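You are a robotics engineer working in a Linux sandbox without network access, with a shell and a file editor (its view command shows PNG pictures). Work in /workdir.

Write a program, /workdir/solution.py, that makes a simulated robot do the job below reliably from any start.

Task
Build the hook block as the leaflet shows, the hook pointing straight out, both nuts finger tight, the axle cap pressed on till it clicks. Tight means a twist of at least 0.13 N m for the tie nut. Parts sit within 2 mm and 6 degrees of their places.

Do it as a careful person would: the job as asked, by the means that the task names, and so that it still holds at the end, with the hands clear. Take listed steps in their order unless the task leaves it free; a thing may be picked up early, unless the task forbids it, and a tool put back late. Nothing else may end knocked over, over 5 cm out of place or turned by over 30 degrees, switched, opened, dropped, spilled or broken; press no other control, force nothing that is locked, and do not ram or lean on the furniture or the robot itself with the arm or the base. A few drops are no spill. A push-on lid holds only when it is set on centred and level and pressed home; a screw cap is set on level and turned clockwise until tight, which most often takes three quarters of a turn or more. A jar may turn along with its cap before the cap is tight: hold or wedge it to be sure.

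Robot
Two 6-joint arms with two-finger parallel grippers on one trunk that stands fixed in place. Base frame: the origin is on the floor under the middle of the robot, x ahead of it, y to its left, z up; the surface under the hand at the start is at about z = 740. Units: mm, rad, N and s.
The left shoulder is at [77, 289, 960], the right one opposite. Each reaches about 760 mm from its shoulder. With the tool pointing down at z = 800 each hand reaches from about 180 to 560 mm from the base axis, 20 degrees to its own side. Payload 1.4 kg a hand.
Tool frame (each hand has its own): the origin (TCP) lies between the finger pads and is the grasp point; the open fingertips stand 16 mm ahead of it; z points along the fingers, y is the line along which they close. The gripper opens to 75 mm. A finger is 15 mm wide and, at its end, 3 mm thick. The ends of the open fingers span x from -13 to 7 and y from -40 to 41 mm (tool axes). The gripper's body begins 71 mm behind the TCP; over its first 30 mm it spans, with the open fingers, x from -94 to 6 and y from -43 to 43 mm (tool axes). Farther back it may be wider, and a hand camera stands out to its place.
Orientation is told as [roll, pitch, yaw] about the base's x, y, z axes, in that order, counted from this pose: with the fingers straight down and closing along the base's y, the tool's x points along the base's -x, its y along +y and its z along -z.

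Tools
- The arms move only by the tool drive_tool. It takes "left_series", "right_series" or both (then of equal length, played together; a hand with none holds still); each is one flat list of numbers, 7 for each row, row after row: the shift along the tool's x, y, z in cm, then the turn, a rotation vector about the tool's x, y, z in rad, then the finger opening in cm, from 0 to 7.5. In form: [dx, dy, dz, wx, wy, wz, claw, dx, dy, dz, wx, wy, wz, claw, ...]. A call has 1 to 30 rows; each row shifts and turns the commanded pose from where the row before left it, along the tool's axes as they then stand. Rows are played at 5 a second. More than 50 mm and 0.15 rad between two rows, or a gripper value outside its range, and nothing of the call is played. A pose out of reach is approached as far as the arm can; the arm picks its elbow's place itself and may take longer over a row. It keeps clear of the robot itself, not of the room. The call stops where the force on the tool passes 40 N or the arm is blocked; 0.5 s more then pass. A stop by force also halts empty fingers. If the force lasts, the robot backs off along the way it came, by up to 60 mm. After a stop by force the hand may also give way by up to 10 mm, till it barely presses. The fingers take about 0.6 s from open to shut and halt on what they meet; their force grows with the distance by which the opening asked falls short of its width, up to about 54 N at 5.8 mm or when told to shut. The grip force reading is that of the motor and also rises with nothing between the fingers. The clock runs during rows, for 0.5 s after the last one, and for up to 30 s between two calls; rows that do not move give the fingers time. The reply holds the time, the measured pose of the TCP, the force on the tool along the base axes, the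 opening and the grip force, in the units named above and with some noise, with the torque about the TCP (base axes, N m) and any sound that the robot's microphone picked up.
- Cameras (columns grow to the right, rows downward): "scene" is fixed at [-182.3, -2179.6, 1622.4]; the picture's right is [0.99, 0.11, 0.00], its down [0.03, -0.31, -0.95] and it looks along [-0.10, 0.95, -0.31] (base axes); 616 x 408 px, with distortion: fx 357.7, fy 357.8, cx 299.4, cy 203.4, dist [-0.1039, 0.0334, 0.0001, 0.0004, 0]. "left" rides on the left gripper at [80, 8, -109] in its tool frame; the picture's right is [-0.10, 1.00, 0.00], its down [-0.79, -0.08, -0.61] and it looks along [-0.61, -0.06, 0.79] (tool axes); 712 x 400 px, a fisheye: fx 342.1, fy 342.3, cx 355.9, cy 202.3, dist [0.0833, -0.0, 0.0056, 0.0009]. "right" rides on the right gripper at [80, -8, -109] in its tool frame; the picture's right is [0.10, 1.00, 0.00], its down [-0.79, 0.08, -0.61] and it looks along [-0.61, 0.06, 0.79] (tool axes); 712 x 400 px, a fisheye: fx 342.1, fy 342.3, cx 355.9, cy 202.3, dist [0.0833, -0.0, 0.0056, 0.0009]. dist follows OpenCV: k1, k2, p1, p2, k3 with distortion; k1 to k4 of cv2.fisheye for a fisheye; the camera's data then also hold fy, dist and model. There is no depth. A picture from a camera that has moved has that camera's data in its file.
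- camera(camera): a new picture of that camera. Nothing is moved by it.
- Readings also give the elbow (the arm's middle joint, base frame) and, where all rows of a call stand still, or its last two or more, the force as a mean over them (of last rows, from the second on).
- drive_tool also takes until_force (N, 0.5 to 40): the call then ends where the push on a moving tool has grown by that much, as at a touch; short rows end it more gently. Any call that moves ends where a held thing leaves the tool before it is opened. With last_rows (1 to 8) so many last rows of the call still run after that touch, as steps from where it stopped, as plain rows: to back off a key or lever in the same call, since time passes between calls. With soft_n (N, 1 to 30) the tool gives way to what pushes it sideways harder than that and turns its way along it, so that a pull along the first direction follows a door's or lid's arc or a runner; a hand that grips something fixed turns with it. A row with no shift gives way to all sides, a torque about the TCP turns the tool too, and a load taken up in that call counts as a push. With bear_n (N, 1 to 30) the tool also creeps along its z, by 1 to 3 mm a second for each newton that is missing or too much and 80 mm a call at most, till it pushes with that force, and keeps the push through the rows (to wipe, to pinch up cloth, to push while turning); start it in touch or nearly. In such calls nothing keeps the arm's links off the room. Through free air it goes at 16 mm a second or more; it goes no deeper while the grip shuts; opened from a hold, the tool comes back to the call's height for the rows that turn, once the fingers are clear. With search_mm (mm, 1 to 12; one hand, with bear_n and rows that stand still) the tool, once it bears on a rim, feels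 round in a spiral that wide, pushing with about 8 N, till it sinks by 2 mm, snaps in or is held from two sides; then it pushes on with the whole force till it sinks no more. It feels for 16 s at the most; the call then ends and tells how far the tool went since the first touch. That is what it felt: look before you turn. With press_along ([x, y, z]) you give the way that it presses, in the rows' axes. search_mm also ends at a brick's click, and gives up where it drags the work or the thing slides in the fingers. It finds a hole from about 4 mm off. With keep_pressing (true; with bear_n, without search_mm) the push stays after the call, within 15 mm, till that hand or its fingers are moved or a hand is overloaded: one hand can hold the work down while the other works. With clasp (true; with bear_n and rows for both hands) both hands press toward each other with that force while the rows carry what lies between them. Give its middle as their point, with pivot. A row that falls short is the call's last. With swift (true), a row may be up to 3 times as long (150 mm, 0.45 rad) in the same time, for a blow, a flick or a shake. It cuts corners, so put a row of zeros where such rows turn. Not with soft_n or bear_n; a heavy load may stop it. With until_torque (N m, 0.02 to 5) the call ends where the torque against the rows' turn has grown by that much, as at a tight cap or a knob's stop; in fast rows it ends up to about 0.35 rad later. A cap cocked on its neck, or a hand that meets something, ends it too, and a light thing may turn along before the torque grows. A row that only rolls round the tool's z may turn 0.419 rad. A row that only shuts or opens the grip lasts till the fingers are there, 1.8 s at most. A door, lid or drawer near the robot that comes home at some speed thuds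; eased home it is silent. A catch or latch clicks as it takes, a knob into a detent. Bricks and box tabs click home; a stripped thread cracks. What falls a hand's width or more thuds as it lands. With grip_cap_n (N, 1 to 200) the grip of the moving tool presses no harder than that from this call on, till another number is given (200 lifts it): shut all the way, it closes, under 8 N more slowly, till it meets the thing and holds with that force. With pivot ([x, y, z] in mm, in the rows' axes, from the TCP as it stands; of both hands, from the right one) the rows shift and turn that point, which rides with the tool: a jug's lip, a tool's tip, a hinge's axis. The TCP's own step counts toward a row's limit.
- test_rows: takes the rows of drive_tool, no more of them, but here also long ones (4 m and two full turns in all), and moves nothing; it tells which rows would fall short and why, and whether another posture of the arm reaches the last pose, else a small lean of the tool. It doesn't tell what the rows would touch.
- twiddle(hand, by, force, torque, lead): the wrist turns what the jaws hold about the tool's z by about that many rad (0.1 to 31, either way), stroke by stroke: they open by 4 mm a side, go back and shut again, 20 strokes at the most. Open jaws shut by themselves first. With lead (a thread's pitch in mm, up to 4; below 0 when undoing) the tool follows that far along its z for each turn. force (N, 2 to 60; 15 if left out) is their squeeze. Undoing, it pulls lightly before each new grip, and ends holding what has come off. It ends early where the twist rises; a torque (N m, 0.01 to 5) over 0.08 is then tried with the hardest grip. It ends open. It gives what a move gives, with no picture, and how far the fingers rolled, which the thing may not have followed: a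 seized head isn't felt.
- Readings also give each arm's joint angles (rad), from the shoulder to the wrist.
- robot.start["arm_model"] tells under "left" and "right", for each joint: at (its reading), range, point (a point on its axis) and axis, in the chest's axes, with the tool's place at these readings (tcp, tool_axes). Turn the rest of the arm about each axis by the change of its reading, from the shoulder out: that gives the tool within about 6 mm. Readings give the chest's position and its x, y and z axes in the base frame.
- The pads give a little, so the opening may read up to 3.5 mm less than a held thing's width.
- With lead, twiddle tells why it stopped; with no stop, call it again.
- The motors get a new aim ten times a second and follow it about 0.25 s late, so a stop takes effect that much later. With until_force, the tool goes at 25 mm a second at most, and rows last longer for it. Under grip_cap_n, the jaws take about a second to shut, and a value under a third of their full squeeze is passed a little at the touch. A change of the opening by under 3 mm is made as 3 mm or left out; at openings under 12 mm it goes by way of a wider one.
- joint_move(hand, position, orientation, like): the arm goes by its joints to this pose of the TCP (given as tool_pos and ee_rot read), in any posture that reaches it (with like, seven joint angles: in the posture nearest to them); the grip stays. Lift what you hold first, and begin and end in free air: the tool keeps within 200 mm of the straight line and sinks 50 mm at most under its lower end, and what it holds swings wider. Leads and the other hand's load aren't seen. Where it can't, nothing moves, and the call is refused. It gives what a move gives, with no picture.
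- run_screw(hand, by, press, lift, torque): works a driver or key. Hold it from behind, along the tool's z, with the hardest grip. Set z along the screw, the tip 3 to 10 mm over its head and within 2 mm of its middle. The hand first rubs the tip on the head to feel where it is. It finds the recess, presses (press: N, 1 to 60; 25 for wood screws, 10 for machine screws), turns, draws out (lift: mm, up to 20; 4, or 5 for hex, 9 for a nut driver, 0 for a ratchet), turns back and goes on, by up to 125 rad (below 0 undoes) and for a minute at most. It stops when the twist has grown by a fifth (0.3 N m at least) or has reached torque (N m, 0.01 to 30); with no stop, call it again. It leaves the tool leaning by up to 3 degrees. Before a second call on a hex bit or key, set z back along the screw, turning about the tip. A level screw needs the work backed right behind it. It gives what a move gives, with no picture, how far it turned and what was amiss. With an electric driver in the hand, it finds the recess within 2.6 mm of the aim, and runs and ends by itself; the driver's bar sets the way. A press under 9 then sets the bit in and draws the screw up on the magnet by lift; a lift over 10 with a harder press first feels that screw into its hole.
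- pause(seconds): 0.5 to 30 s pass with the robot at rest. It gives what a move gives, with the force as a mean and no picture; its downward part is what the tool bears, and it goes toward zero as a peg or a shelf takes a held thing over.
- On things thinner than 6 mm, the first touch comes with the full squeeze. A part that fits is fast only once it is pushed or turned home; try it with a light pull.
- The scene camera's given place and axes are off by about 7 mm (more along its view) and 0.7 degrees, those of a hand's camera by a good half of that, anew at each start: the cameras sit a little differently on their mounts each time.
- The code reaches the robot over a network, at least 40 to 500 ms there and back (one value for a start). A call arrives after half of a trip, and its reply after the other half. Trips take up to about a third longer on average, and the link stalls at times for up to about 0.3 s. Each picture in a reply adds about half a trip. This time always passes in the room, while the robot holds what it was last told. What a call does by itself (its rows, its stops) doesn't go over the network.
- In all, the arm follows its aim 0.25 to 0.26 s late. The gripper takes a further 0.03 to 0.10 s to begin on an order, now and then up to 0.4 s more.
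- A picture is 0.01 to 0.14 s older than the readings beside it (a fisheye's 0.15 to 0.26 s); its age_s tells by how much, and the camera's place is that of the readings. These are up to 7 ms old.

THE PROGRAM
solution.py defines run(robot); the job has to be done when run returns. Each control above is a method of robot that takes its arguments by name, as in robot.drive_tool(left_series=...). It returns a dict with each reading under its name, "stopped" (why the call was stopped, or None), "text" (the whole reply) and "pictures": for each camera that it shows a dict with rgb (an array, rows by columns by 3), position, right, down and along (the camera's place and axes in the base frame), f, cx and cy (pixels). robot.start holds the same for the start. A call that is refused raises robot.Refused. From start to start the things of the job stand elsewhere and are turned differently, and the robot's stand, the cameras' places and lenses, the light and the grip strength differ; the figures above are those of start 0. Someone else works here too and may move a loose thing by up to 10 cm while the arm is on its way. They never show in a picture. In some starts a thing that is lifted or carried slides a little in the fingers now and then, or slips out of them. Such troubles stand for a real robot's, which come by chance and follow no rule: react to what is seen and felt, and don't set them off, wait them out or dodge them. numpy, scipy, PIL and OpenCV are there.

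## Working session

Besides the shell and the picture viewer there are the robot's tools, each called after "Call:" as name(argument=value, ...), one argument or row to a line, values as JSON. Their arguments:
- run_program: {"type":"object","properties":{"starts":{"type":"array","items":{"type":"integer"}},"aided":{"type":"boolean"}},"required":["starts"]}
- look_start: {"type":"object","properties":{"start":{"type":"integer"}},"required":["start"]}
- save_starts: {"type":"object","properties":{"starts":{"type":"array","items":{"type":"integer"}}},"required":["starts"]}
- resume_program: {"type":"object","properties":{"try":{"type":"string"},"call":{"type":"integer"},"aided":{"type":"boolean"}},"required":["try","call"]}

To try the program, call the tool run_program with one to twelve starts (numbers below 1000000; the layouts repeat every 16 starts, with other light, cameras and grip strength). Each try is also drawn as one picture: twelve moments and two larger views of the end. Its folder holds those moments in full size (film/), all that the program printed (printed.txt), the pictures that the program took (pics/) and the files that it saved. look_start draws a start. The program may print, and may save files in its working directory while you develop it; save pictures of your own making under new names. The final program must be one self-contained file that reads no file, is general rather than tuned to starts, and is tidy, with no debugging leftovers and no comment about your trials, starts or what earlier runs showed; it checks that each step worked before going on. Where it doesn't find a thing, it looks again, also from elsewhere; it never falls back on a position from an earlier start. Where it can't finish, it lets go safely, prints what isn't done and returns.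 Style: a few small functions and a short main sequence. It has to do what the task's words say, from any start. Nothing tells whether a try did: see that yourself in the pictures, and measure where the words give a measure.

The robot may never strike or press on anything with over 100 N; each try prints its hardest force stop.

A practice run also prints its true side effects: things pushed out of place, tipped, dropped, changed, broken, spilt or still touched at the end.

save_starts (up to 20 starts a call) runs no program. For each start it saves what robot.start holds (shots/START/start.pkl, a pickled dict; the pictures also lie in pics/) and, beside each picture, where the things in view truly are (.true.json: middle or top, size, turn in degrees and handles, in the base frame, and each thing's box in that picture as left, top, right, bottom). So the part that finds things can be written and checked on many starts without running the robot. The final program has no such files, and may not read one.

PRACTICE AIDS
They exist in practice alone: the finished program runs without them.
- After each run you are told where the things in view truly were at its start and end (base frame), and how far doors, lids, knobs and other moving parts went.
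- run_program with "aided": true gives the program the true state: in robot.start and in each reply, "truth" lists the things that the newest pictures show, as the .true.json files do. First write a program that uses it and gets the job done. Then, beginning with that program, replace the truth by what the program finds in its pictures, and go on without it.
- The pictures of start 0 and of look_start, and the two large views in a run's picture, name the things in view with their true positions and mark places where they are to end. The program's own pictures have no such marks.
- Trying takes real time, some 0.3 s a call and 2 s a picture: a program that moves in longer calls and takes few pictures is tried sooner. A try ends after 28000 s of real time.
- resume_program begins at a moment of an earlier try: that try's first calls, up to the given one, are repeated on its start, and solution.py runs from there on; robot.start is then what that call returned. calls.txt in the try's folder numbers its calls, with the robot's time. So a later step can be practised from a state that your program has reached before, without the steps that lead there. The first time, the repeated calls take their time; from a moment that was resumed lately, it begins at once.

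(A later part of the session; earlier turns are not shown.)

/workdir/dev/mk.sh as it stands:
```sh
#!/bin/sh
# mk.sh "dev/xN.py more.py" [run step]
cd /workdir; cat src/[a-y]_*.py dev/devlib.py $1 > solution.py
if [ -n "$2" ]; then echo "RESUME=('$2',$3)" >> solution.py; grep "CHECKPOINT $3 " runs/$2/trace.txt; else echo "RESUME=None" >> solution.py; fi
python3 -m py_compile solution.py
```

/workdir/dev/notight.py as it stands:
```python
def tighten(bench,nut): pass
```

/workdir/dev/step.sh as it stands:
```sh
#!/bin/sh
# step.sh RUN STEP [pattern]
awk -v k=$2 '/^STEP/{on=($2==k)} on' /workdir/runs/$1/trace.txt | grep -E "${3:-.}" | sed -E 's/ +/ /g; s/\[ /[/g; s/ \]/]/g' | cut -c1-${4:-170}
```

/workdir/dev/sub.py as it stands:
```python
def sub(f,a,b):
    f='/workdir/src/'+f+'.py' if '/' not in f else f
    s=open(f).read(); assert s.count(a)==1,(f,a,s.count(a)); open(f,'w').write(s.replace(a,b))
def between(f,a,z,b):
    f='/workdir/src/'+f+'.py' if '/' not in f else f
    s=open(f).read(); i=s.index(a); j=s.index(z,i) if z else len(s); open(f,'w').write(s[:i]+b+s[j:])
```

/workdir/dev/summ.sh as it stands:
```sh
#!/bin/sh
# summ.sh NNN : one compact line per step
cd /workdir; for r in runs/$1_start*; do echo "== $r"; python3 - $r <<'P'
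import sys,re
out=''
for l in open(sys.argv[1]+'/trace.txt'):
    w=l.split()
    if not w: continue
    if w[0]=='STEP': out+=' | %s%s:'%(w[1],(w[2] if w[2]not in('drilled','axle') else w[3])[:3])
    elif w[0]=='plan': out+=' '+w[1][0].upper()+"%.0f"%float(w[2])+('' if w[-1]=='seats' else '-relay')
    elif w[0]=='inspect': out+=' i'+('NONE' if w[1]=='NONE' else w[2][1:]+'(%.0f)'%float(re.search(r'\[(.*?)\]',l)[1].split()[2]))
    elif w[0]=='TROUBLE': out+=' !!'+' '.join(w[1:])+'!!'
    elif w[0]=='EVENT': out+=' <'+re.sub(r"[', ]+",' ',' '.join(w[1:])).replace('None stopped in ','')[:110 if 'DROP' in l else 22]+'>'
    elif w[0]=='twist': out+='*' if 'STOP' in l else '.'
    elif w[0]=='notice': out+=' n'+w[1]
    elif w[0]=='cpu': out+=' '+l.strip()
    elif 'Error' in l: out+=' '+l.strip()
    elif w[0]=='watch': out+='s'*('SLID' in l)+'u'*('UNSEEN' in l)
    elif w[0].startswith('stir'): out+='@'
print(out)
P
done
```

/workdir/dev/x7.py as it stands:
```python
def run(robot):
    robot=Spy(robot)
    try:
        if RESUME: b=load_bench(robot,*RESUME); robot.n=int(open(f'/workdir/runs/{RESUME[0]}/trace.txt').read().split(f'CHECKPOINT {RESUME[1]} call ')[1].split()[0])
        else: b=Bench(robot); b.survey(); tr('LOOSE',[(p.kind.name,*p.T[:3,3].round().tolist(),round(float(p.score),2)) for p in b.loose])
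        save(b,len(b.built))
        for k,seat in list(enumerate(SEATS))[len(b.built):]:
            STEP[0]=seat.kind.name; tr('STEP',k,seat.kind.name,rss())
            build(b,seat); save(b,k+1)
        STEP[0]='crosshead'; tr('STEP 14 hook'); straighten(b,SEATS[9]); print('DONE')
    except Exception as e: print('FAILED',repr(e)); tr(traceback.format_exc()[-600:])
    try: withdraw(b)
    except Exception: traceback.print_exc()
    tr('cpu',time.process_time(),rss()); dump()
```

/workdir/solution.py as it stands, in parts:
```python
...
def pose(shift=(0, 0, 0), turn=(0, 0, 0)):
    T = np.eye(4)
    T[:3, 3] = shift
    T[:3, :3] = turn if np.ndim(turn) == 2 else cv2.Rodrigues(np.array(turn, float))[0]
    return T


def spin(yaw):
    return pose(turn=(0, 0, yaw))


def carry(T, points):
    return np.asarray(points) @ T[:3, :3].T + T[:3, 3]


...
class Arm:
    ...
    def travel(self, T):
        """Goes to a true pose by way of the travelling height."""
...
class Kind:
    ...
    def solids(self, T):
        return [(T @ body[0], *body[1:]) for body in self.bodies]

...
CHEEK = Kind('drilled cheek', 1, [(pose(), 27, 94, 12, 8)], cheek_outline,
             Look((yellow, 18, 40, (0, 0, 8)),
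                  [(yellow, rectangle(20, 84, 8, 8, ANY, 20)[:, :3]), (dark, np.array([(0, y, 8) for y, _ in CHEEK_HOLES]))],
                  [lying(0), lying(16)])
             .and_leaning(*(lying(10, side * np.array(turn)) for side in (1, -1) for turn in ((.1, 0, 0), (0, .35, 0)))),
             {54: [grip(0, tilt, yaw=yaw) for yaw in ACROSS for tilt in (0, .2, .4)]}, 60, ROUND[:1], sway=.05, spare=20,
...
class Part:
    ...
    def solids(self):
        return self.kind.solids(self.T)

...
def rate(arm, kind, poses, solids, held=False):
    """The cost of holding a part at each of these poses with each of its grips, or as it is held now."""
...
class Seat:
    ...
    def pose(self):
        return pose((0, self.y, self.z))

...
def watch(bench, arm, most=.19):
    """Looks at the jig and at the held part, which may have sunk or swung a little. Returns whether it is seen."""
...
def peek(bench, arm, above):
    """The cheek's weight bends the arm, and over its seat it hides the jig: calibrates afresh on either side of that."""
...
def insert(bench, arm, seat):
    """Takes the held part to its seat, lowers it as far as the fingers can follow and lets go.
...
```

```bash
cd /workdir; ls -d runs/04[1-7]*/log.pkl | cut -d/ -f2 | tr '\n' ' '; (for r in 047_start125 047_start77 047_start157 047_start173 047_start140 047_start142 047_start145 047_start147 047_start149 043_start76 041_start60; do echo $r; done) | timeout 570 xargs -P2 -I{} sh -c 'OMP_NUM_THREADS=1 python3 dev/replay.py {} 0,0,0,1 10,4,5,1 10,4,5,0 2>&1 | tail -6'
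```

```text
041_start48 041_start50 041_start51 041_start52 041_start53 041_start55 041_start56 041_start57 041_start58 041_start60 041_start61 041_start62 042_start64 042_start65 042_start66 042_start67 042_start68 042_start69 042_start70 042_start71 042_start72 042_start73 042_start74 042_start75 043_start67 043_start69 043_start71 043_start72 043_start74 043_start76 043_start77 043_start78 043_start79 043_start83 043_start84 043_start98 044_start72 047_start125 047_start140 047_start141 047_start142 047_start145 047_start147 047_start149 047_start157 047_start173 047_start77 047_start125 right jig   n19 2.5  6.4 | 1.8  3.3 | 1.7  3.3
047_start125 right loc   n18 5.8 11.1 | 2.7  5.0 | 2.4  5.0 [20.  1. -7.] [20.  1. -7.]
047_start125 right cheek n14 8.2  9.4 | 1.8  3.0 | 1.8  3.1
047_start125 left  jig   n22 1.0  2.0 | 1.0  1.8 | 0.9  1.8
047_start125 left  loc   n20 1.2  2.1 | 1.5  2.1 | 1.5  2.3 [-2.  1. -1.] [-2.  1. -1.]
047_start125 left  cheek n 2 0.5  0.8 | 0.7  0.9 | 0.8  1.3
047_start77 right jig   n16 2.4  5.0 | 1.8  3.2 | 1.7  3.2
047_start77 right loc   n16 5.1 11.0 | 2.8  5.5 | 2.8  5.5 [19.  0. -7.] [19.  0. -7.]
047_start77 right cheek n20 7.7 10.4 | 2.6  6.4 | 2.3  6.3
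047_start77 left  jig   n28 0.9  2.0 | 0.9  2.0 | 0.9  2.0
047_start77 left  loc   n20 1.4  2.8 | 1.6  2.5 | 1.6  2.8 [-2.  0. -1.] [-2.  0. -1.]
047_start77 left  cheek n 1 0.4  0.4 | 1.2  1.2 | 0.6  0.6
047_start157 right jig   n20 2.2  5.1 | 1.5  2.7 | 1.5  2.8
047_start157 right loc   n18 4.8 10.3 | 3.0  4.5 | 2.6  4.5 [19.  2. -7.] [19.  3. -6.]
047_start157 right cheek n18 7.9 10.3 | 2.3  3.8 | 1.9  3.2
047_start157 left  jig   n27 0.9  1.5 | 0.9  1.6 | 0.9  1.6
047_start157 left  loc   n20 1.4  2.4 | 1.9  2.9 | 1.8  2.9 [-2.  1. -1.] [-2.  1. -1.]
047_start157 left  cheek n 2 0.3  0.4 | 0.3  0.4 | 0.5  0.6
047_start173 right jig   n20 2.2  4.8 | 1.4  2.8 | 1.3  2.8
047_start173 right loc   n18 5.0 11.2 | 3.3  4.7 | 3.1  4.8 [21.  1. -7.] [21.  1. -7.]
047_start173 right cheek n18 7.5  9.3 | 1.3  2.3 | 1.1  1.9
047_start173 left  jig   n23 0.9  2.3 | 0.9  2.2 | 0.9  2.2
047_start173 left  loc   n20 1.3  2.2 | 1.8  2.7 | 1.8  2.7 [-2.  1. -1.] [-2.  1. -1.]
047_start173 left  cheek n 2 0.6  0.8 | 0.6  0.9 | 0.7  0.8
047_start140 right jig   n24 0.8  2.2 | 0.9  2.3 | 0.8  1.9
047_start140 right loc   n20 1.3  2.6 | 1.5  3.0 | 1.5  3.0 [-1.  0. -2.] [-1. -0. -1.]
047_start140 right cheek n 1 0.9  0.9 | 1.1  1.1 | 0.4  0.4
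047_start140 left  jig   n11 1.1  1.7 | 1.2  1.9 | 1.2  1.9
047_start140 left  loc   n10 2.1  4.2 | 1.5  2.6 | 1.5  2.6 [-3.  2. -1.] [-3.  2. -1.]
047_start142 right jig   n26 1.1  2.1 | 1.1  2.3 | 1.0  1.6
047_start142 right loc   n22 1.5  3.2 | 1.5  3.1 | 1.4  3.1 [-1. -0. -1.] [-1. -0. -1.]
047_start142 right cheek n 2 1.3  1.7 | 1.4  1.7 | 0.8  0.8
047_start142 left  jig   n 8 0.8  1.4 | 0.9  1.3 | 0.9  1.3
047_start142 left  loc   n 8 2.5  4.2 | 2.7  4.4 | 2.7  4.4 [-2.  0. -3.] [-2.  0. -3.]
047_start145 right jig   n18 1.5  5.0 | 1.5  4.2 | 1.4  4.2
047_start145 right loc   n14 4.8  9.5 | 3.8  7.2 | 3.8  7.2 [-7. -3.  1.] [-7. -3.  1.]
047_start145 right cheek n 1 1.1  1.1 | 1.6  1.6 | 0.8  0.8
047_start145 left  jig   n16 0.9  2.2 | 1.0  2.0 | 1.0  2.0
047_start145 left  loc   n16 1.6  3.0 | 1.8  3.3 | 1.8  3.3 [ 1.  2. -1.] [ 1.  2. -1.]
047_start147 right jig   n22 0.9  1.8 | 0.9  1.9 | 0.9  1.9
047_start147 right loc   n22 1.6  3.4 | 1.9  3.4 | 1.9  3.4 [-2. -1. -2.] [-2. -1. -2.]
047_start147 right cheek n 4 0.7  1.0 | 0.8  1.1 | 0.8  1.1
047_start147 left  jig   n 9 1.0  2.1 | 1.2  2.5 | 1.2  2.5
047_start147 left  loc   n 9 1.9  2.8 | 2.1  3.1 | 2.1  3.1 [-2.  1. -2.] [-2.  1. -2.]
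047_start149 right jig   n22 1.2  1.9 | 1.2  2.1 | 1.1  2.1
047_start149 right loc   n22 1.5  3.5 | 1.5  3.6 | 1.4  3.3 [-0. -1. -1.] [-1. -1. -2.]
047_start149 right cheek n 2 1.0  1.0 | 1.2  1.3 | 0.7  0.8
047_start149 left  jig   n10 0.8  1.8 | 0.8  1.5 | 0.8  1.5
047_start149 left  loc   n10 1.1  2.0 | 1.0  2.0 | 1.0  2.0 [ 1.  1. -0.] [ 1.  1. -0.]
043_start76 right jig   n24 0.8  1.7 | 0.8  1.6 | 0.8  1.6
043_start76 right loc   n20 1.5  3.1 | 1.8  3.5 | 1.8  3.5 [ 1. -1. -1.] [ 1. -1. -1.]
043_start76 right cheek n 2 1.4  2.0 | 1.5  2.1 | 1.5  2.1
043_start76 left  jig   n 8 1.0  1.6 | 0.8  1.7 | 0.8  1.7
043_start76 left  loc   n 8 1.9  3.1 | 1.6  2.0 | 1.6  2.0 [-4.  2. -1.] [-4.  2. -1.]
041_start60 right jig   n30 0.9  1.8 | 0.9  1.9 | 0.9  1.9
041_start60 right loc   n24 1.4  3.0 | 1.6  3.4 | 1.6  3.4 [-0. -2. -1.] [-0. -2. -1.]
041_start60 right cheek n 1 0.9  0.9 | 0.9  0.9 | 0.9  0.9
041_start60 left  jig   n11 0.9  1.6 | 0.9  1.6 | 0.9  1.6
041_start60 left  loc   n 8 1.6  2.2 | 1.6  2.1 | 1.6  2.1 [-3.  2. -1.] [-3.  2. -1.]
```

```bash
cd /workdir && cat > tmp/ed15.py <<'E'
import sys; sys.path.insert(0,'/workdir/dev')
from sub import *
between('j_handling','def peek(','def insert(','''def peek(bench, arm, above):
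    """Over its seat the cheek hides the jig: looks at it from either side, with the arm bent and loaded alike."""
    shoulder = pose(carry(arm.base, arm.points[0]))
    places = np.array([shoulder @ spin(swing) @ inv(shoulder) @ above for swing in (0, -.17, .17)])
    costs = rate(arm, CHEEK, places, bench.solids(), held=True)[:, 0]
    for place in places[1:][costs[1:] < costs[0] + 8]:
        arm.travel(place @ inv(arm.held))
        watch(bench, arm)


''')
E
python3 tmp/ed15.py; sh dev/mk.sh "dev/x7.py dev/notight.py"; python3 -m py_compile solution.py; df -h /workdir | tail -1; free -m
```

```text
/dev/vda        252G   18G   65G  22% /
               total        used        free      shared  buff/cache   available
Mem:            3984         316        3701          13         181        3668
Swap:              0           0           0
```

Call:
run_program(
  starts=[205,221,237,253,209,225,204,200,203,206,215,212],
  aided=true,
)

```text
start 205: the program ran to its end; ended at 1237 s after 562 calls; force stops 0; side effects: none; picture: runs/048_start205/film.png
truly, at the start (base frame, mm): sheave washer middle [553.0, 406.0, 741.0], turned 179.0 degrees; sheave bush middle [498.0, 373.0, 748.0], turned -154.0 degrees; rope sheave middle [393.0, 155.0, 748.0], turned -91.0 degrees; sheave washer middle [368.0, 158.0, 757.0], turned -130.0 degrees; sheave bush middle [419.0, 390.0, 748.0], turned 128.0 degrees; rope sheave middle [322.0, 333.0, 748.0], turned 57.0 degrees; sheave washer middle [584.0, -154.0, 741.0], turned 121.0 degrees; spacer tube middle [565.0, 53.0, 761.0], turned 105.0 degrees; spacer tube middle [358.0, 14.0, 761.0], turned 157.0 degrees; crosshead with hook middle [412.0, -426.0, 759.0], turned 98.0 degrees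; drilled cheek middle [590.0, -336.0, 760.0], turned -74.0 degrees; tie nut middle [335.0, -465.0, 746.0], turned -70.0 degrees; tie nut middle [294.0, -47.0, 746.0], turned -77.0 degrees; axle cap middle [310.0, -152.0, 746.0], turned 104.0 degrees; hook rest middle [450.0, -290.0, 748.0], turned -90.0 degrees; studded cheek middle [465.0, -29.0, 786.0], turned -90.0 degrees
truly, at the end (base frame, mm): rope sheave middle [465.0, -4.0, 767.0], turned -134.0 degrees; rope sheave middle [465.0, -5.0, 786.0], turned -137.0 degrees; spacer tube middle [465.0, 50.0, 777.0], turned 58.0 degrees; spacer tube middle [465.0, -58.0, 777.0], turned 127.0 degrees; crosshead with hook middle [464.0, -137.0, 777.0], turned -90.0 degrees; drilled cheek middle [465.0, -29.0, 802.0], turned -90.0 degrees; tie nut middle [465.0, -59.0, 822.0], turned 90.0 degrees; tie nut middle [466.0, 49.0, 822.0], turned 30.0 degrees; axle cap middle [465.0, -5.0, 813.0], turned 133.0 degrees; hook rest middle [450.0, -290.0, 748.0], turned -90.0 degrees; cheek rest middle [590.0, -336.0, 748.0], turned -74.0 degrees
DONE

start 221: the program ran to its end; ended at 834 s after 417 calls; force stops 0; side effects: none; picture: runs/048_start221/film.png
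truly, at the start (base frame, mm): sheave washer middle [553.0, 406.0, 741.0], turned 179.0 degrees; sheave bush middle [498.0, 373.0, 748.0], turned -154.0 degrees; rope sheave middle [393.0, 155.0, 748.0], turned -91.0 degrees; sheave washer middle [368.0, 158.0, 757.0], turned -130.0 degrees; sheave bush middle [419.0, 390.0, 748.0], turned 128.0 degrees; rope sheave middle [322.0, 333.0, 748.0], turned 57.0 degrees; sheave washer middle [584.0, -154.0, 741.0], turned 121.0 degrees; spacer tube middle [565.0, 53.0, 761.0], turned 105.0 degrees; spacer tube middle [358.0, 14.0, 761.0], turned 157.0 degrees; crosshead with hook middle [412.0, -426.0, 759.0], turned 98.0 degrees; drilled cheek middle [590.0, -336.0, 760.0], turned -74.0 degrees; tie nut middle [335.0, -465.0, 746.0], turned -70.0 degrees; tie nut middle [294.0, -47.0, 746.0], turned -77.0 degrees; axle cap middle [310.0, -152.0, 746.0], turned 104.0 degrees; studded cheek middle [465.0, -29.0, 786.0], turned -90.0 degrees; hook rest middle [450.0, -290.0, 748.0], turned -90.0 degrees
truly, at the end (base frame, mm): sheave washer middle [905.0, 557.0, 741.0], turned 1.0 degrees; sheave bush middle [465.0, -5.0, 786.0], turned -41.0 degrees; rope sheave middle [465.0, -4.0, 767.0], turned -122.0 degrees; rope sheave middle [465.0, -4.0, 786.0], turned -151.0 degrees; spacer tube middle [565.0, 53.0, 761.0], turned 105.0 degrees; spacer tube middle [358.0, 14.0, 761.0], turned 157.0 degrees; crosshead with hook middle [412.0, -426.0, 759.0], turned 98.0 degrees; drilled cheek middle [590.0, -336.0, 760.0], turned -74.0 degrees; tie nut middle [335.0, -465.0, 746.0], turned -70.0 degrees; tie nut middle [294.0, -47.0, 746.0], turned -77.0 degrees; axle cap middle [310.0, -152.0, 746.0], turned 104.0 degrees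; hook rest middle [450.0, -290.0, 748.0], turned -90.0 degrees; cheek rest middle [590.0, -336.0, 748.0], turned -74.0 degrees
FAILED Trouble('no washer was found')

start 237: the program ran to its end; ended at 1277 s after 552 calls; force stops 0; side effects: none; picture: runs/048_start237/film.png
truly, at the start (base frame, mm): sheave washer middle [553.0, 406.0, 741.0], turned 179.0 degrees; sheave bush middle [498.0, 373.0, 748.0], turned -154.0 degrees; rope sheave middle [393.0, 155.0, 748.0], turned -91.0 degrees; sheave washer middle [368.0, 158.0, 757.0], turned -130.0 degrees; sheave bush middle [419.0, 390.0, 748.0], turned 128.0 degrees; rope sheave middle [322.0, 333.0, 748.0], turned 57.0 degrees; sheave washer middle [584.0, -154.0, 741.0], turned 121.0 degrees; spacer tube middle [565.0, 53.0, 761.0], turned 105.0 degrees; spacer tube middle [358.0, 14.0, 761.0], turned 157.0 degrees; crosshead with hook middle [412.0, -426.0, 759.0], turned 98.0 degrees; drilled cheek middle [590.0, -336.0, 760.0], turned -74.0 degrees; tie nut middle [335.0, -465.0, 746.0], turned -70.0 degrees; tie nut middle [294.0, -47.0, 746.0], turned -77.0 degrees; axle cap middle [310.0, -152.0, 746.0], turned 104.0 degrees; studded cheek middle [465.0, -29.0, 786.0], turned -90.0 degrees; hook rest middle [450.0, -290.0, 748.0], turned -90.0 degrees
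truly, at the end (base frame, mm): rope sheave middle [464.0, -5.0, 767.0], turned 63.0 degrees; rope sheave middle [465.0, -5.0, 786.0], turned -124.0 degrees; spacer tube middle [464.0, 49.0, 777.0], turned 59.0 degrees; spacer tube middle [465.0, -59.0, 777.0], turned 127.0 degrees; crosshead with hook middle [464.0, -138.0, 777.0], turned -89.0 degrees; drilled cheek middle [465.0, -29.0, 802.0], turned -90.0 degrees; tie nut middle [465.0, -59.0, 822.0], turned 30.0 degrees; tie nut middle [465.0, 49.0, 822.0], turned -150.0 degrees; axle cap middle [465.0, -5.0, 813.0], turned 134.0 degrees; hook rest middle [450.0, -290.0, 748.0], turned -90.0 degrees; cheek rest middle [590.0, -336.0, 748.0], turned -74.0 degrees
DONE

start 253: the program ran to its end; ended at 1382 s after 639 calls; force stops 0; side effects: none; picture: runs/048_start253/film.png
truly, at the start (base frame, mm): sheave washer middle [553.0, 406.0, 741.0], turned 179.0 degrees; sheave bush middle [498.0, 373.0, 748.0], turned -154.0 degrees; rope sheave middle [393.0, 155.0, 748.0], turned -91.0 degrees; sheave washer middle [368.0, 158.0, 757.0], turned -130.0 degrees; sheave bush middle [419.0, 390.0, 748.0], turned 128.0 degrees; rope sheave middle [322.0, 333.0, 748.0], turned 57.0 degrees; sheave washer middle [584.0, -154.0, 741.0], turned 121.0 degrees; spacer tube middle [565.0, 53.0, 761.0], turned 105.0 degrees; spacer tube middle [358.0, 14.0, 761.0], turned 157.0 degrees; crosshead with hook middle [412.0, -426.0, 759.0], turned 98.0 degrees; drilled cheek middle [590.0, -336.0, 760.0], turned -74.0 degrees; tie nut middle [335.0, -465.0, 746.0], turned -70.0 degrees; tie nut middle [294.0, -47.0, 746.0], turned -77.0 degrees; axle cap middle [310.0, -152.0, 746.0],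 turned 104.0 degrees; studded cheek middle [465.0, -29.0, 786.0], turned -90.0 degrees; long washer rest middle [550.0, 240.0, 748.0], turned -90.0 degrees
truly, at the end (base frame, mm): rope sheave middle [465.0, -5.0, 767.0], turned -132.0 degrees; rope sheave middle [466.0, -5.0, 786.0], turned -124.0 degrees; spacer tube middle [465.0, 49.0, 777.0], turned 88.0 degrees; spacer tube middle [465.0, -59.0, 777.0], turned 127.0 degrees; crosshead with hook middle [464.0, -138.0, 777.0], turned -89.0 degrees; drilled cheek middle [465.0, -30.0, 802.0], turned -90.0 degrees; tie nut middle [465.0, -59.0, 822.0], turned 90.0 degrees; tie nut middle [465.0, 49.0, 822.0], turned -30.0 degrees; axle cap middle [465.0, -5.0, 813.0], turned 134.0 degrees; hook rest middle [450.0, -290.0, 748.0], turned -90.0 degrees; cheek rest middle [590.0, -336.0, 748.0], turned -74.0 degrees
DONE

start 209: the program ran to its end; ended at 1181 s after 549 calls; force stops 0; side effects: none; picture: runs/048_start209/film.png
truly, at the start (base frame, mm): sheave washer middle [255.0, 136.0, 741.0], turned -10.0 degrees; sheave bush middle [194.0, 50.0, 748.0], turned -8.0 degrees; rope sheave middle [553.0, 241.0, 748.0], turned 135.0 degrees; sheave washer middle [518.0, 375.0, 741.0], turned 115.0 degrees; sheave bush middle [499.0, 91.0, 748.0], turned -110.0 degrees; rope sheave middle [318.0, 276.0, 748.0], turned -62.0 degrees; sheave washer middle [420.0, 139.0, 753.0], turned 96.0 degrees; spacer tube middle [363.0, -197.0, 761.0], turned -89.0 degrees; spacer tube middle [471.0, 13.0, 761.0], turned 60.0 degrees; crosshead with hook middle [273.0, -302.0, 777.0], turned -66.0 degrees; drilled cheek middle [459.0, -293.0, 760.0], turned -109.0 degrees; tie nut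 middle [190.0, -401.0, 746.0], turned 155.0 degrees; tie nut middle [254.0, 82.0, 746.0], turned 3.0 degrees; axle cap middle [445.0, -129.0, 746.0], turned -114.0 degrees; studded cheek middle [365.0, -29.0, 786.0], turned -90.0 degrees; long washer rest middle [428.0, 239.0, 748.0], turned -84.0 degrees
truly, at the end (base frame, mm): rope sheave middle [365.0, -5.0, 786.0], turned 107.0 degrees; rope sheave middle [365.0, -5.0, 767.0], turned 101.0 degrees; spacer tube middle [365.0, -60.0, 777.0], turned 14.0 degrees; crosshead with hook middle [364.0, -138.0, 777.0], turned -90.0 degrees; drilled cheek middle [365.0, -29.0, 802.0], turned -90.0 degrees; tie nut middle [365.0, 49.0, 822.0], turned 91.0 degrees; tie nut middle [365.0, -59.0, 822.0], turned 31.0 degrees; axle cap middle [365.0, -5.0, 813.0], turned -5.0 degrees; hook rest middle [261.0, -273.0, 748.0], turned -66.0 degrees; long washer rest middle [428.0, 239.0, 748.0], turned -84.0 degrees; cheek rest middle [459.0, -293.0, 748.0], turned -109.0 degrees
DONE

start 225: the program ran to its end; ended at 1259 s after 589 calls; force stops 0; side effects: none; picture: runs/048_start225/film.png
truly, at the start (base frame, mm): sheave washer middle [255.0, 136.0, 741.0], turned -10.0 degrees; sheave bush middle [194.0, 50.0, 748.0], turned -8.0 degrees; rope sheave middle [553.0, 241.0, 748.0], turned 135.0 degrees; sheave washer middle [518.0, 375.0, 741.0], turned 115.0 degrees; sheave bush middle [499.0, 91.0, 748.0], turned -110.0 degrees; rope sheave middle [318.0, 276.0, 748.0], turned -62.0 degrees; sheave washer middle [420.0, 139.0, 753.0], turned 96.0 degrees; spacer tube middle [363.0, -197.0, 761.0], turned -89.0 degrees; spacer tube middle [471.0, 13.0, 761.0], turned 59.0 degrees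; crosshead with hook middle [272.0, -302.0, 777.0], turned -66.0 degrees; drilled cheek middle [459.0, -293.0, 760.0], turned -109.0 degrees; tie nut middle [190.0, -401.0, 746.0], turned 155.0 degrees; tie nut middle [254.0, 82.0, 746.0], turned 3.0 degrees; axle cap middle [445.0, -130.0, 746.0], turned -114.0 degrees; studded cheek middle [365.0, -29.0, 786.0], turned -90.0 degrees; hook rest middle [261.0, -273.0, 748.0], turned -66.0 degrees
truly, at the end (base frame, mm): rope sheave middle [365.0, -5.0, 786.0], turned 108.0 degrees; rope sheave middle [365.0, -6.0, 767.0], turned 58.0 degrees; crosshead with hook middle [364.0, -138.0, 777.0], turned -90.0 degrees; drilled cheek middle [365.0, -29.0, 802.0], turned -90.0 degrees; tie nut middle [365.0, 49.0, 822.0], turned 91.0 degrees; tie nut middle [365.0, -59.0, 822.0], turned 30.0 degrees; axle cap middle [365.0, -5.0, 813.0], turned -7.0 degrees; hook rest middle [261.0, -273.0, 748.0], turned -66.0 degrees; long washer rest middle [428.0, 239.0, 748.0], turned -84.0 degrees; cheek rest middle [459.0, -293.0, 748.0], turned -109.0 degrees
DONE

start 204: the program ran to its end; ended at 985 s after 505 calls; force stops 0; side effects: none; picture: runs/048_start204/film.png
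truly, at the start (base frame, mm): sheave washer middle [557.0, 95.0, 741.0], turned 170.0 degrees; sheave bush middle [289.0, -121.0, 748.0], turned -60.0 degrees; rope sheave middle [334.0, 153.0, 748.0], turned -140.0 degrees; sheave washer middle [485.0, -47.0, 746.0], turned -134.0 degrees; sheave bush middle [238.0, 293.0, 748.0], turned 102.0 degrees; rope sheave middle [342.0, 306.0, 748.0], turned -71.0 degrees; sheave washer middle [348.0, 55.0, 741.0], turned 166.0 degrees; spacer tube middle [262.0, -334.0, 761.0], turned -162.0 degrees; spacer tube middle [510.0, -104.0, 761.0], turned -149.0 degrees; crosshead with hook middle [402.0, -380.0, 764.0], turned -7.0 degrees; drilled cheek middle [559.0, -399.0, 760.0], turned -101.0 degrees; tie nut middle [263.0, -466.0, 746.0], turned -9.0 degrees; tie nut middle [279.0, -208.0, 746.0], turned 30.0 degrees; axle cap middle [616.0, -248.0, 746.0], turned -73.0 degrees; hook rest middle [400.0, -340.0, 748.0], turned -90.0 degrees; studded cheek middle [415.0, -79.0, 786.0], turned -90.0 degrees
truly, at the end (base frame, mm): sheave washer middle [415.0, -55.0, 795.0], turned 135.0 degrees; rope sheave middle [415.0, -55.0, 767.0], turned 38.0 degrees; rope sheave middle [415.0, -55.0, 786.0], turned 78.0 degrees; spacer tube middle [415.0, -1.0, 777.0], turned 168.0 degrees; spacer tube middle [415.0, -109.0, 777.0], turned 15.0 degrees; crosshead with hook middle [414.0, -188.0, 777.0], turned -90.0 degrees; drilled cheek middle [415.0, -79.0, 802.0], turned -90.0 degrees; tie nut middle [415.0, -109.0, 822.0], turned -90.0 degrees; tie nut middle [415.0, -1.0, 822.0], turned -90.0 degrees; axle cap middle [415.0, -55.0, 813.0], turned 3.0 degrees; hook rest middle [402.0, -341.0, 748.0], turned -88.0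 degrees; cheek rest middle [559.0, -399.0, 748.0], turned -101.0 degrees; long washer rest middle [500.0, 190.0, 748.0], turned -90.0 degrees
DONE

start 200: the program ran to its end; ended at 1345 s after 612 calls; force stops 0; side effects: none; picture: runs/048_start200/film.png
truly, at the start (base frame, mm): sheave washer middle [290.0, 183.0, 741.0], turned 15.0 degrees; rope sheave middle [447.0, 253.0, 748.0], turned 98.0 degrees; sheave washer middle [443.0, 176.0, 741.0], turned 179.0 degrees; sheave bush middle [293.0, -5.0, 748.0], turned -176.0 degrees; rope sheave middle [336.0, 298.0, 748.0], turned 0.0 degrees; sheave washer middle [606.0, 181.0, 741.0], turned -118.0 degrees; spacer tube middle [331.0, 131.0, 761.0], turned 30.0 degrees; spacer tube middle [622.0, -21.0, 761.0], turned -142.0 degrees; crosshead with hook middle [333.0, -199.0, 760.0], turned 103.0 degrees; drilled cheek middle [553.0, -411.0, 760.0], turned -109.0 degrees; tie nut middle [322.0, -48.0, 746.0], turned 89.0 degrees; tie nut middle [376.0, -48.0, 746.0], turned -15.0 degrees; axle cap middle [499.0, -245.0, 746.0], turned -84.0 degrees; studded cheek middle [465.0, -79.0, 786.0], turned -90.0 degrees; long washer rest middle [550.0, 190.0, 748.0], turned -90.0 degrees; hook rest middle [450.0, -340.0, 748.0], turned -90.0 degrees
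truly, at the end (base frame, mm): rope sheave middle [465.0, -55.0, 786.0], turned 40.0 degrees; rope sheave middle [465.0, -55.0, 767.0], turned 136.0 degrees; sheave washer middle [465.0, -55.0, 795.0], turned -151.0 degrees; spacer tube middle [465.0, -109.0, 777.0], turned 15.0 degrees; spacer tube middle [465.0, -1.0, 777.0], turned 159.0 degrees; crosshead with hook middle [464.0, -188.0, 777.0], turned -90.0 degrees; drilled cheek middle [465.0, -79.0, 802.0], turned -90.0 degrees; tie nut middle [465.0, -109.0, 822.0], turned -150.0 degrees; tie nut middle [465.0, -1.0, 822.0], turned 30.0 degrees; axle cap middle [465.0, -55.0, 813.0], turned -100.0 degrees; hook rest middle [450.0, -340.0, 748.0], turned -90.0 degrees; cheek rest middle [553.0, -411.0, 748.0], turned -109.0 degrees
DONE

start 203: the program ran to its end; ended at 962 s after 478 calls; force stops 0; side effects: none; picture: runs/048_start203/film.png
truly, at the start (base frame, mm): sheave washer middle [273.0, 17.0, 741.0], turned -90.0 degrees; sheave bush middle [271.0, -37.0, 748.0], turned 175.0 degrees; rope sheave middle [329.0, 57.0, 748.0], turned -69.0 degrees; sheave washer middle [374.0, 24.0, 750.0], turned -68.0 degrees; sheave bush middle [444.0, 262.0, 748.0], turned 116.0 degrees; rope sheave middle [280.0, 191.0, 748.0], turned -160.0 degrees; sheave washer middle [554.0, -73.0, 741.0], turned -57.0 degrees; spacer tube middle [647.0, 55.0, 761.0], turned -26.0 degrees; spacer tube middle [516.0, -252.0, 761.0], turned -65.0 degrees; crosshead with hook middle [275.0, -137.0, 759.0], turned 105.0 degrees; drilled cheek middle [535.0, -404.0, 760.0], turned -73.0 degrees; tie nut middle [325.0, -415.0, 746.0], turned 135.0 degrees; tie nut middle [243.0, -428.0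, 746.0], turned 151.0 degrees; axle cap middle [298.0, -309.0, 746.0], turned 161.0 degrees; studded cheek middle [415.0, -129.0, 786.0], turned -90.0 degrees; hook rest middle [400.0, -390.0, 748.0], turned -90.0 degrees
truly, at the end (base frame, mm): rope sheave middle [415.0, -105.0, 767.0], turned -121.0 degrees; rope sheave middle [415.0, -105.0, 786.0], turned -44.0 degrees; sheave washer middle [415.0, -105.0, 795.0], turned -11.0 degrees; spacer tube middle [415.0, -51.0, 777.0], turned -85.0 degrees; spacer tube middle [415.0, -159.0, 777.0], turned 115.0 degrees; crosshead with hook middle [413.0, -238.0, 777.0], turned -91.0 degrees; drilled cheek middle [415.0, -129.0, 802.0], turned -90.0 degrees; tie nut middle [415.0, -159.0, 822.0], turned 150.0 degrees; tie nut middle [415.0, -51.0, 822.0], turned 150.0 degrees; axle cap middle [415.0, -105.0, 813.0], turned -61.0 degrees; hook rest middle [400.0, -390.0, 748.0], turned -90.0 degrees; cheek rest middle [535.0, -404.0, 748.0], turned -73.0 degrees
DONE

start 206: the program ran to its end; ended at 1526 s after 630 calls; force stops 0; side effects: none; picture: runs/048_start206/film.png
truly, at the start (base frame, mm): sheave washer middle [365.0, 242.0, 757.0], turned 72.0 degrees; sheave bush middle [636.0, 106.0, 748.0], turned 165.0 degrees; rope sheave middle [598.0, -117.0, 748.0], turned -85.0 degrees; sheave washer middle [635.0, -23.0, 741.0], turned -88.0 degrees; sheave bush middle [363.0, -42.0, 748.0], turned 155.0 degrees; rope sheave middle [371.0, 257.0, 748.0], turned -60.0 degrees; sheave washer middle [452.0, 233.0, 741.0], turned -173.0 degrees; spacer tube middle [305.0, -377.0, 761.0], turned -120.0 degrees; spacer tube middle [289.0, -181.0, 761.0], turned 97.0 degrees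; crosshead with hook middle [402.0, -256.0, 759.0], turned 166.0 degrees; drilled cheek middle [590.0, -310.0, 760.0], turned -95.0 degrees; tie nut middle [417.0, -430.0, 746.0], turned -41.0 degrees; tie nut middle [319.0, -89.0, 746.0], turned -112.0 degrees; axle cap middle [367.0, -129.0, 746.0], turned 100.0 degrees; studded cheek middle [465.0, -79.0, 786.0], turned -90.0 degrees; long washer rest middle [550.0, 190.0, 748.0], turned -90.0 degrees
truly, at the end (base frame, mm): rope sheave middle [465.0, -55.0, 786.0], turned -69.0 degrees; sheave washer middle [465.0, -55.0, 795.0], turned -60.0 degrees; rope sheave middle [465.0, -55.0, 767.0], turned -50.0 degrees; spacer tube middle [465.0, -1.0, 777.0], turned 121.0 degrees; spacer tube middle [465.0, -109.0, 777.0], turned 145.0 degrees; crosshead with hook middle [463.0, -188.0, 777.0], turned -90.0 degrees; drilled cheek middle [465.0, -79.0, 802.0], turned -90.0 degrees; tie nut middle [465.0, -109.0, 822.0], turned 150.0 degrees; tie nut middle [465.0, -1.0, 822.0], turned -149.0 degrees; axle cap middle [465.0, -55.0, 813.0], turned -80.0 degrees; hook rest middle [450.0, -340.0, 748.0], turned -90.0 degrees
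DONE

start 215: the program ran to its end; ended at 1097 s after 573 calls; force stops 0; side effects: none; picture: runs/048_start215/film.png
truly, at the start (base frame, mm): sheave washer middle [610.0, 240.0, 741.0], turned 12.0 degrees; sheave bush middle [574.0, 162.0, 748.0], turned -151.0 degrees; rope sheave middle [384.0, 186.0, 748.0], turned 56.0 degrees; sheave washer middle [326.0, 56.0, 741.0], turned 15.0 degrees; sheave bush middle [294.0, -84.0, 748.0], turned 121.0 degrees; rope sheave middle [468.0, 416.0, 748.0], turned -97.0 degrees; sheave washer middle [547.0, 310.0, 745.0], turned 35.0 degrees; spacer tube middle [273.0, 48.0, 761.0], turned -95.0 degrees; spacer tube middle [252.0, -319.0, 761.0], turned -81.0 degrees; crosshead with hook middle [332.0, -301.0, 759.0], turned 101.0 degrees; drilled cheek middle [527.0, -358.0, 760.0], turned -103.0 degrees; tie nut middle [483.0, -78.0, 746.0], turned -19.0 degrees; tie nut middle [540.0, -76.0, 746.0], turned 73.0 degrees; axle cap middle [245.0, -167.0, 746.0], turned 74.0 degrees; studded cheek middle [415.0, -29.0, 786.0], turned -90.0 degrees; long washer rest middle [498.0, 244.0, 748.0], turned -97.0 degrees
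truly, at the end (base frame, mm): sheave washer middle [415.0, -5.0, 795.0], turned -49.0 degrees; rope sheave middle [415.0, -5.0, 767.0], turned -2.0 degrees; rope sheave middle [415.0, -5.0, 786.0], turned -158.0 degrees; spacer tube middle [415.0, -59.0, 777.0], turned -110.0 degrees; crosshead with hook middle [414.0, -138.0, 777.0], turned -90.0 degrees; drilled cheek middle [415.0, -29.0, 802.0], turned -90.0 degrees; tie nut middle [415.0, 49.0, 822.0], turned 30.0 degrees; tie nut middle [415.0, -59.0, 822.0], turned 90.0 degrees; axle cap middle [415.0, -5.0, 813.0], turned -45.0 degrees; hook rest middle [400.0, -290.0, 748.0], turned -90.0 degrees; cheek rest middle [527.0, -358.0, 748.0], turned -103.0 degrees; long washer rest middle [498.0, 244.0, 748.0], turned -97.0 degrees
DONE

start 212: the program ran to its end; ended at 1166 s after 614 calls; force stops 0; side effects: none; picture: runs/048_start212/film.png
truly, at the start (base frame, mm): sheave washer middle [336.0, 276.0, 741.0], turned -133.0 degrees; sheave bush middle [400.0, 235.0, 748.0], turned -17.0 degrees; rope sheave middle [446.0, 127.0, 748.0], turned -102.0 degrees; sheave washer middle [401.0, 294.0, 741.0], turned -146.0 degrees; sheave bush middle [571.0, -135.0, 748.0], turned -153.0 degrees; rope sheave middle [646.0, 216.0, 748.0], turned 18.0 degrees; sheave washer middle [306.0, 99.0, 741.0], turned 22.0 degrees; spacer tube middle [653.0, 3.0, 761.0], turned -16.0 degrees; spacer tube middle [366.0, -356.0, 761.0], turned 133.0 degrees; crosshead with hook middle [360.0, -215.0, 761.0], turned 79.0 degrees; drilled cheek middle [551.0, -408.0, 760.0], turned -93.0 degrees; tie nut middle [356.0, -61.0, 746.0], turned -29.0 degrees; tie nut middle [310.0, -227.0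, 746.0], turned 80.0 degrees; axle cap middle [623.0, -207.0, 746.0], turned 126.0 degrees; studded cheek middle [465.0, -79.0, 786.0], turned -90.0 degrees; hook rest middle [450.0, -340.0, 748.0], turned -90.0 degrees
truly, at the end (base frame, mm): sheave washer middle [465.0, -55.0, 795.0], turned 109.0 degrees; rope sheave middle [466.0, -55.0, 767.0], turned -102.0 degrees; rope sheave middle [465.0, -55.0, 786.0], turned -5.0 degrees; spacer tube middle [466.0, -2.0, 777.0], turned 4.0 degrees; spacer tube middle [465.0, -110.0, 777.0], turned 44.0 degrees; crosshead with hook middle [464.0, -189.0, 777.0], turned -90.0 degrees; drilled cheek middle [465.0, -80.0, 802.0], turned -90.0 degrees; tie nut middle [466.0, -1.0, 822.0], turned -30.0 degrees; tie nut middle [465.0, -109.0, 822.0], turned 150.0 degrees; axle cap middle [465.0, -55.0, 813.0], turned 170.0 degrees; hook rest middle [450.0, -340.0, 748.0], turned -90.0 degrees; cheek rest middle [551.0, -408.0, 748.0], turned -93.0 degrees
DONE
```

```bash
cd /workdir; sh dev/summ.sh 048 | sed -E 's/ i\.[0-9]+\(-?[012]\)//g; s/ cpu.*//' | tr '|' '\n' | grep -E '==|DROP|!!|relay|@@|thud|che:' | cut -c1-260; sh dev/step.sh 048_start221 6 . 200 | head -60; grep -h -E "^STEP|watch.*" /dev/null; for s in 205 237 253 209 225; do sh dev/step.sh 048_start$s 10 'watch' 150 | tail -8; echo; done
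```

```text
== runs/048_start200
 4bus: L20-relay R6@ 
 10che: R6@ 
== runs/048_start203
 10che: R5@ 
== runs/048_start204
 10che: R5@ 
== runs/048_start205
 0was: L6@@s@ 
 10che: R16-relay R6@@ 
== runs/048_start206
 4bus: L10 !!the bush is no longer in its place!! n6 L12@ 
 7spa: R5 <#295 row 6 (right hand> !!the spacer left the fingers!! iNONE n6 R6@ 
 8spa: R24-relay <#350 thud stopped in r> !!the arm was stopped on its way!! iNONE n6 L12@ 
 10che: R14-relay R5@ 
== runs/048_start209
 3was: L5 !!the washer is no longer in its place!! n6 L5@@ 
 10che: R4@ 
== runs/048_start212
 8spa: R16-relay R6@ 
 9cro: R25-relay R18-relay R6s@ 
 10che: R5@ 
== runs/048_start215
 8spa: R6s@@ 
 10che: R5@ 
== runs/048_start221
 1bus: L6@@ 
 3was: L6 <#204 row 1 (left hand)> !!the fingers missed the washer!! n6 n6 R7@ 
 6was: n6 n6 n6 n6 n6 n6 !!no washer was found!!
== runs/048_start225
 4bus: R10@@ 
 9cro: R5 !!the crosshead lies badly in the fingers!! R6s@ 
 10che: R4@ 
== runs/048_start237
 2she: L6 !!the sheave lies badly in the fingers!! L6@ 
 10che: R16-relay R6@ 
== runs/048_start253
 0was: L6@@s@@s@ 
 7spa: R6@@ 
 8spa: L6 <#388 row 5 (left hand)> !!the spacer left the fingers!! iNONE n6 L7@ 
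 10che: R15-relay R6@@ 
STEP 6 washer ['226536', '226536']
 notice 6 []
 notice 6 []
 notice 6 []
 notice 6 []
 notice 6 []
 notice 6 []
TROUBLE no washer was found
Traceback (most recent call last):
 File "solution.py", line 1817, in run
 build(b,seat); save(b,k+1)
 ~~~~~^^^^^^^^
 File "solution.py", line 1694, in build
 part = fill(bench, seat)
 File "solution.py", line 1683, in fill
 bench.search(seat.kind)
 ~~~~~~~~~~~~^^^^^^^^^^^
 File "solution.py", line 1301, in search
 raise Trouble(f'no {kind.name} was found')
<run_path>.Trouble: no washer was found
 jaws75.0 #415 tip [-100.9 -340.4 134.6] load [-103.7 -337.1 134.6] F [-0.1, 0.1, 0.7] w 74.7 
cpu 97.013943325 ['248576', '248576']
 watch #428 jig 0.53 [0.9 -1.3 -0.2] at [33.5 -77.5 95.7] lean [0.4 1.2] moved [0 0 0 0 0 0] true-est [0.4 1.4 -1.6] tilt 2/1
 watch #430 jig 0.70 [-1. 0.6 -0.8] at [-46.3 64. 99.4] lean [-0.4 0.2] moved [0 0 0 0 0 0] true-est [0.3 0.9 0.6] tilt 1/0
 watch #432 jig 0.07 [0. 0. 0.] at [1.1 0.6 102.4] lean [0.1 0.1] moved [0 0 0 0 0 0] true-est [2.9 -0.6 -0.4] tilt 1/0
 watch #437 jig 0.00 [0. 0. 0.] at [-1.1 -0.1 86.9] lean [0. -0.1] moved [0 0 0 0 0 0] true-est [2.1 -0.9 -0.9] tilt 1/0
 watch #442 jig 0.77 [0.6 -0.2 0.8] at [0.4 -0.5 85.7] lean [0.1 0.1] moved [0 0 0 0 0 0] true-est [1.6 -0.5 -1.7] tilt 1/0
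 watch #445 jig 0.77 [0.5 -0.1 0.6] at [1.4 -0.2 84.2] lean [-0.3 -0.] moved [0 0 0 0 0 0] true-est [0.6 0.2 -1.2] tilt 0/0
 watch #448 jig 0.82 [-0.1 -0.8 -2.1] at [-0.1 -1. 73.3] lean [0.5 0.] moved [0 0 0 0 0 0] true-est [0.1 1. -0.3] tilt 1/0

 watch #420 jig 0.51 [1.1 -0.8 0.1] at [31.2 -75.9 95.5] lean [0.1 1.5] moved [0 0 0 0 0 0] true-est [-0.2 -0.3 -1.5] tilt 2/1
 watch #422 jig 0.70 [-1. 0.6 -1.1] at [-44.6 63.1 98.7] lean [-0.5 0.2] moved [1 0 0 0 0 0] true-est [-0.4 0.9 -0.7] tilt 1/1
 watch #424 jig 0.56 [0.5 -0.1 0.7] at [0.2 -0.1 99.7] lean [-0.1 0.4] moved [1 0 0 0 0 0] true-est [0.8 0. -1.7] tilt 1/0
 watch #429 jig 0.80 [-0.2 0. -0.3] at [-0.3 0.4 86.7] lean [0.1 -0.2] moved [1 0 0 0 0 0] true-est [0.3 -0.4 -0.7] tilt 1/0
 watch #432 jig 0.74 [0.5 -0.3 -0.9] at [-0.2 -0.4 75.5] lean [0.2 -0.1] moved [1 0 0 0 0 0] true-est [0.1 0.4 0.5] tilt 1/0

 watch #509 jig 0.70 [1.1 -0.6 0.4] at [32.3 -77.5 95.9] lean [0. 1.3] moved [0 0 0 0 0 0] true-est [-0.3 0.4 -1.9] tilt 2/1
 watch #511 jig 0.74 [-1. 0.4 -1.5] at [-47.1 62.9 98.1] lean [-0.6 0.2] moved [1 0 0 0 0 0] true-est [0.2 0.1 -0.1] tilt 1/1
 watch #513 jig 0.00 [0. 0. 0.] at [0.9 0.2 102.2] lean [0.4 0.1] moved [0 0 0 0 0 0] true-est [2. -1.2 -1.2] tilt 1/0
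 watch #518 jig 0.74 [0.5 -0.1 0.6] at [1.2 -0.1 88.3] lean [-0.2 -0.1] moved [0 0 0 0 0 0] true-est [0.8 -0.9 -1.3] tilt 0/0
 watch #523 jig 0.79 [0. -0. 0.] at [-0.9 -0.8 86.5] lean [0.1 0.1] moved [0 0 0 0 0 0] true-est [0.9 -1.2 -1.5] tilt 1/0
 watch #528 jig 0.71 [0.1 -0. 0.1] at [0.1 -0. 85.8] lean [0. 0.1] moved [1 0 0 0 0 0] true-est [0.9 -1. -1.8] tilt 1/0
 watch #531 jig 0.77 [0. 0. 0.] at [-0.6 0.6 78.5] lean [0.1 -0.2] moved [0 0 0 0 0 0] true-est [0.6 -0.6 -1.5] tilt 1/0
 watch #534 jig 0.78 [0.4 -0.7 -1.3] at [-0.2 0.1 73.9] lean [-0.2 -0.1] moved [1 0 0 0 0 0] true-est [0.2 -0.1 0.1] tilt 0/0

 watch #436 jig 0.42 [0.6 0.3 0.4] at [48.1 -55.9 97.8] lean [0.4 -0.8] moved [0 0 0 0 0 0] true-est [-0.1 1. -1.8] tilt 1/1
 watch #438 jig 0.71 [-0.9 0.6 -1.2] at [-59.3 50.3 95.1] lean [-0. 0.2] moved [0 0 0 0 0 0] true-est [-0.7 0.7 -0.1] tilt 0/0
 watch #440 jig 0.77 [0.5 0. 0.4] at [3.1 -0.7 103.7] lean [-1.1 0.] moved [0 0 0 0 0 0] true-est [-0. -0.3 -0.7] tilt 0/1
 watch #443 jig 0.78 [0.3 -0. 0.2] at [0.3 0.1 86.5] lean [0.6 0.1] moved [0 0 0 0 0 0] true-est [-0.3 -0.1 -0.5] tilt 1/1
 watch #446 jig 0.82 [-0.2 0. -0.6] at [0.2 -0. 77.2] lean [0.3 0.3] moved [0 0 0 0 0 0] true-est [-0.2 -0. -0.2] tilt 1/0

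 watch #441 jig 0.53 [0.3 0.5 0.1] at [49.3 -55.6 99.5] lean [0.4 -0.7] moved [-1 0 0 0 0 0] true-est [-0.3 0.6 -0.5] tilt 1/1
 watch #443 jig 0.77 [-0.5 0.3 -0.7] at [-60.4 50.9 92.5] lean [-1.3 0.3] moved [1 0 0 0 0 0] true-est [-0.6 0.1 -0.5] tilt 1/1
 watch #445 jig 0.53 [0.3 0.1 0.4] at [3.1 -1.5 105.3] lean [-0.2 0.] moved [1 0 0 0 0 0] true-est [-0.1 0.5 -0.3] tilt 0/0
 watch #450 jig 0.81 [0.1 -0.1 0.1] at [-1.1 -1. 85.7] lean [0.1 -0.1] moved [1 0 0 0 0 0] true-est [0.1 -0.9 -1.7] tilt 1/0
 watch #455 jig 0.83 [-0.1 0. -0.3] at [-1.1 -0.6 85.3] lean [0.6 -0.1] moved [0 0 0 0 0 0] true-est [0. 0.6 -0.3] tilt 1/1
 watch #460 jig 0.85 [0.1 -0. -0.3] at [0.1 -1. 85.9] lean [-0.2 0.1] moved [0 0 0 0 0 0] true-est [-0.1 -0. -0.9] tilt 0/0
 watch #465 jig 0.84 [-0. -0.1 0.] at [-0.4 -0.2 86.3] lean [0.4 0.1] moved [0 0 0 0 0 0] true-est [0.3 0.2 -0.3] tilt 0/0
 watch #468 jig 0.85 [-0.1 0.1 -0.1] at [-0.3 -0.8 76.1] lean [-0.2 0.3] moved [1 0 0 0 0 0] true-est [0.3 0.8 -0.1] tilt 0/0
```

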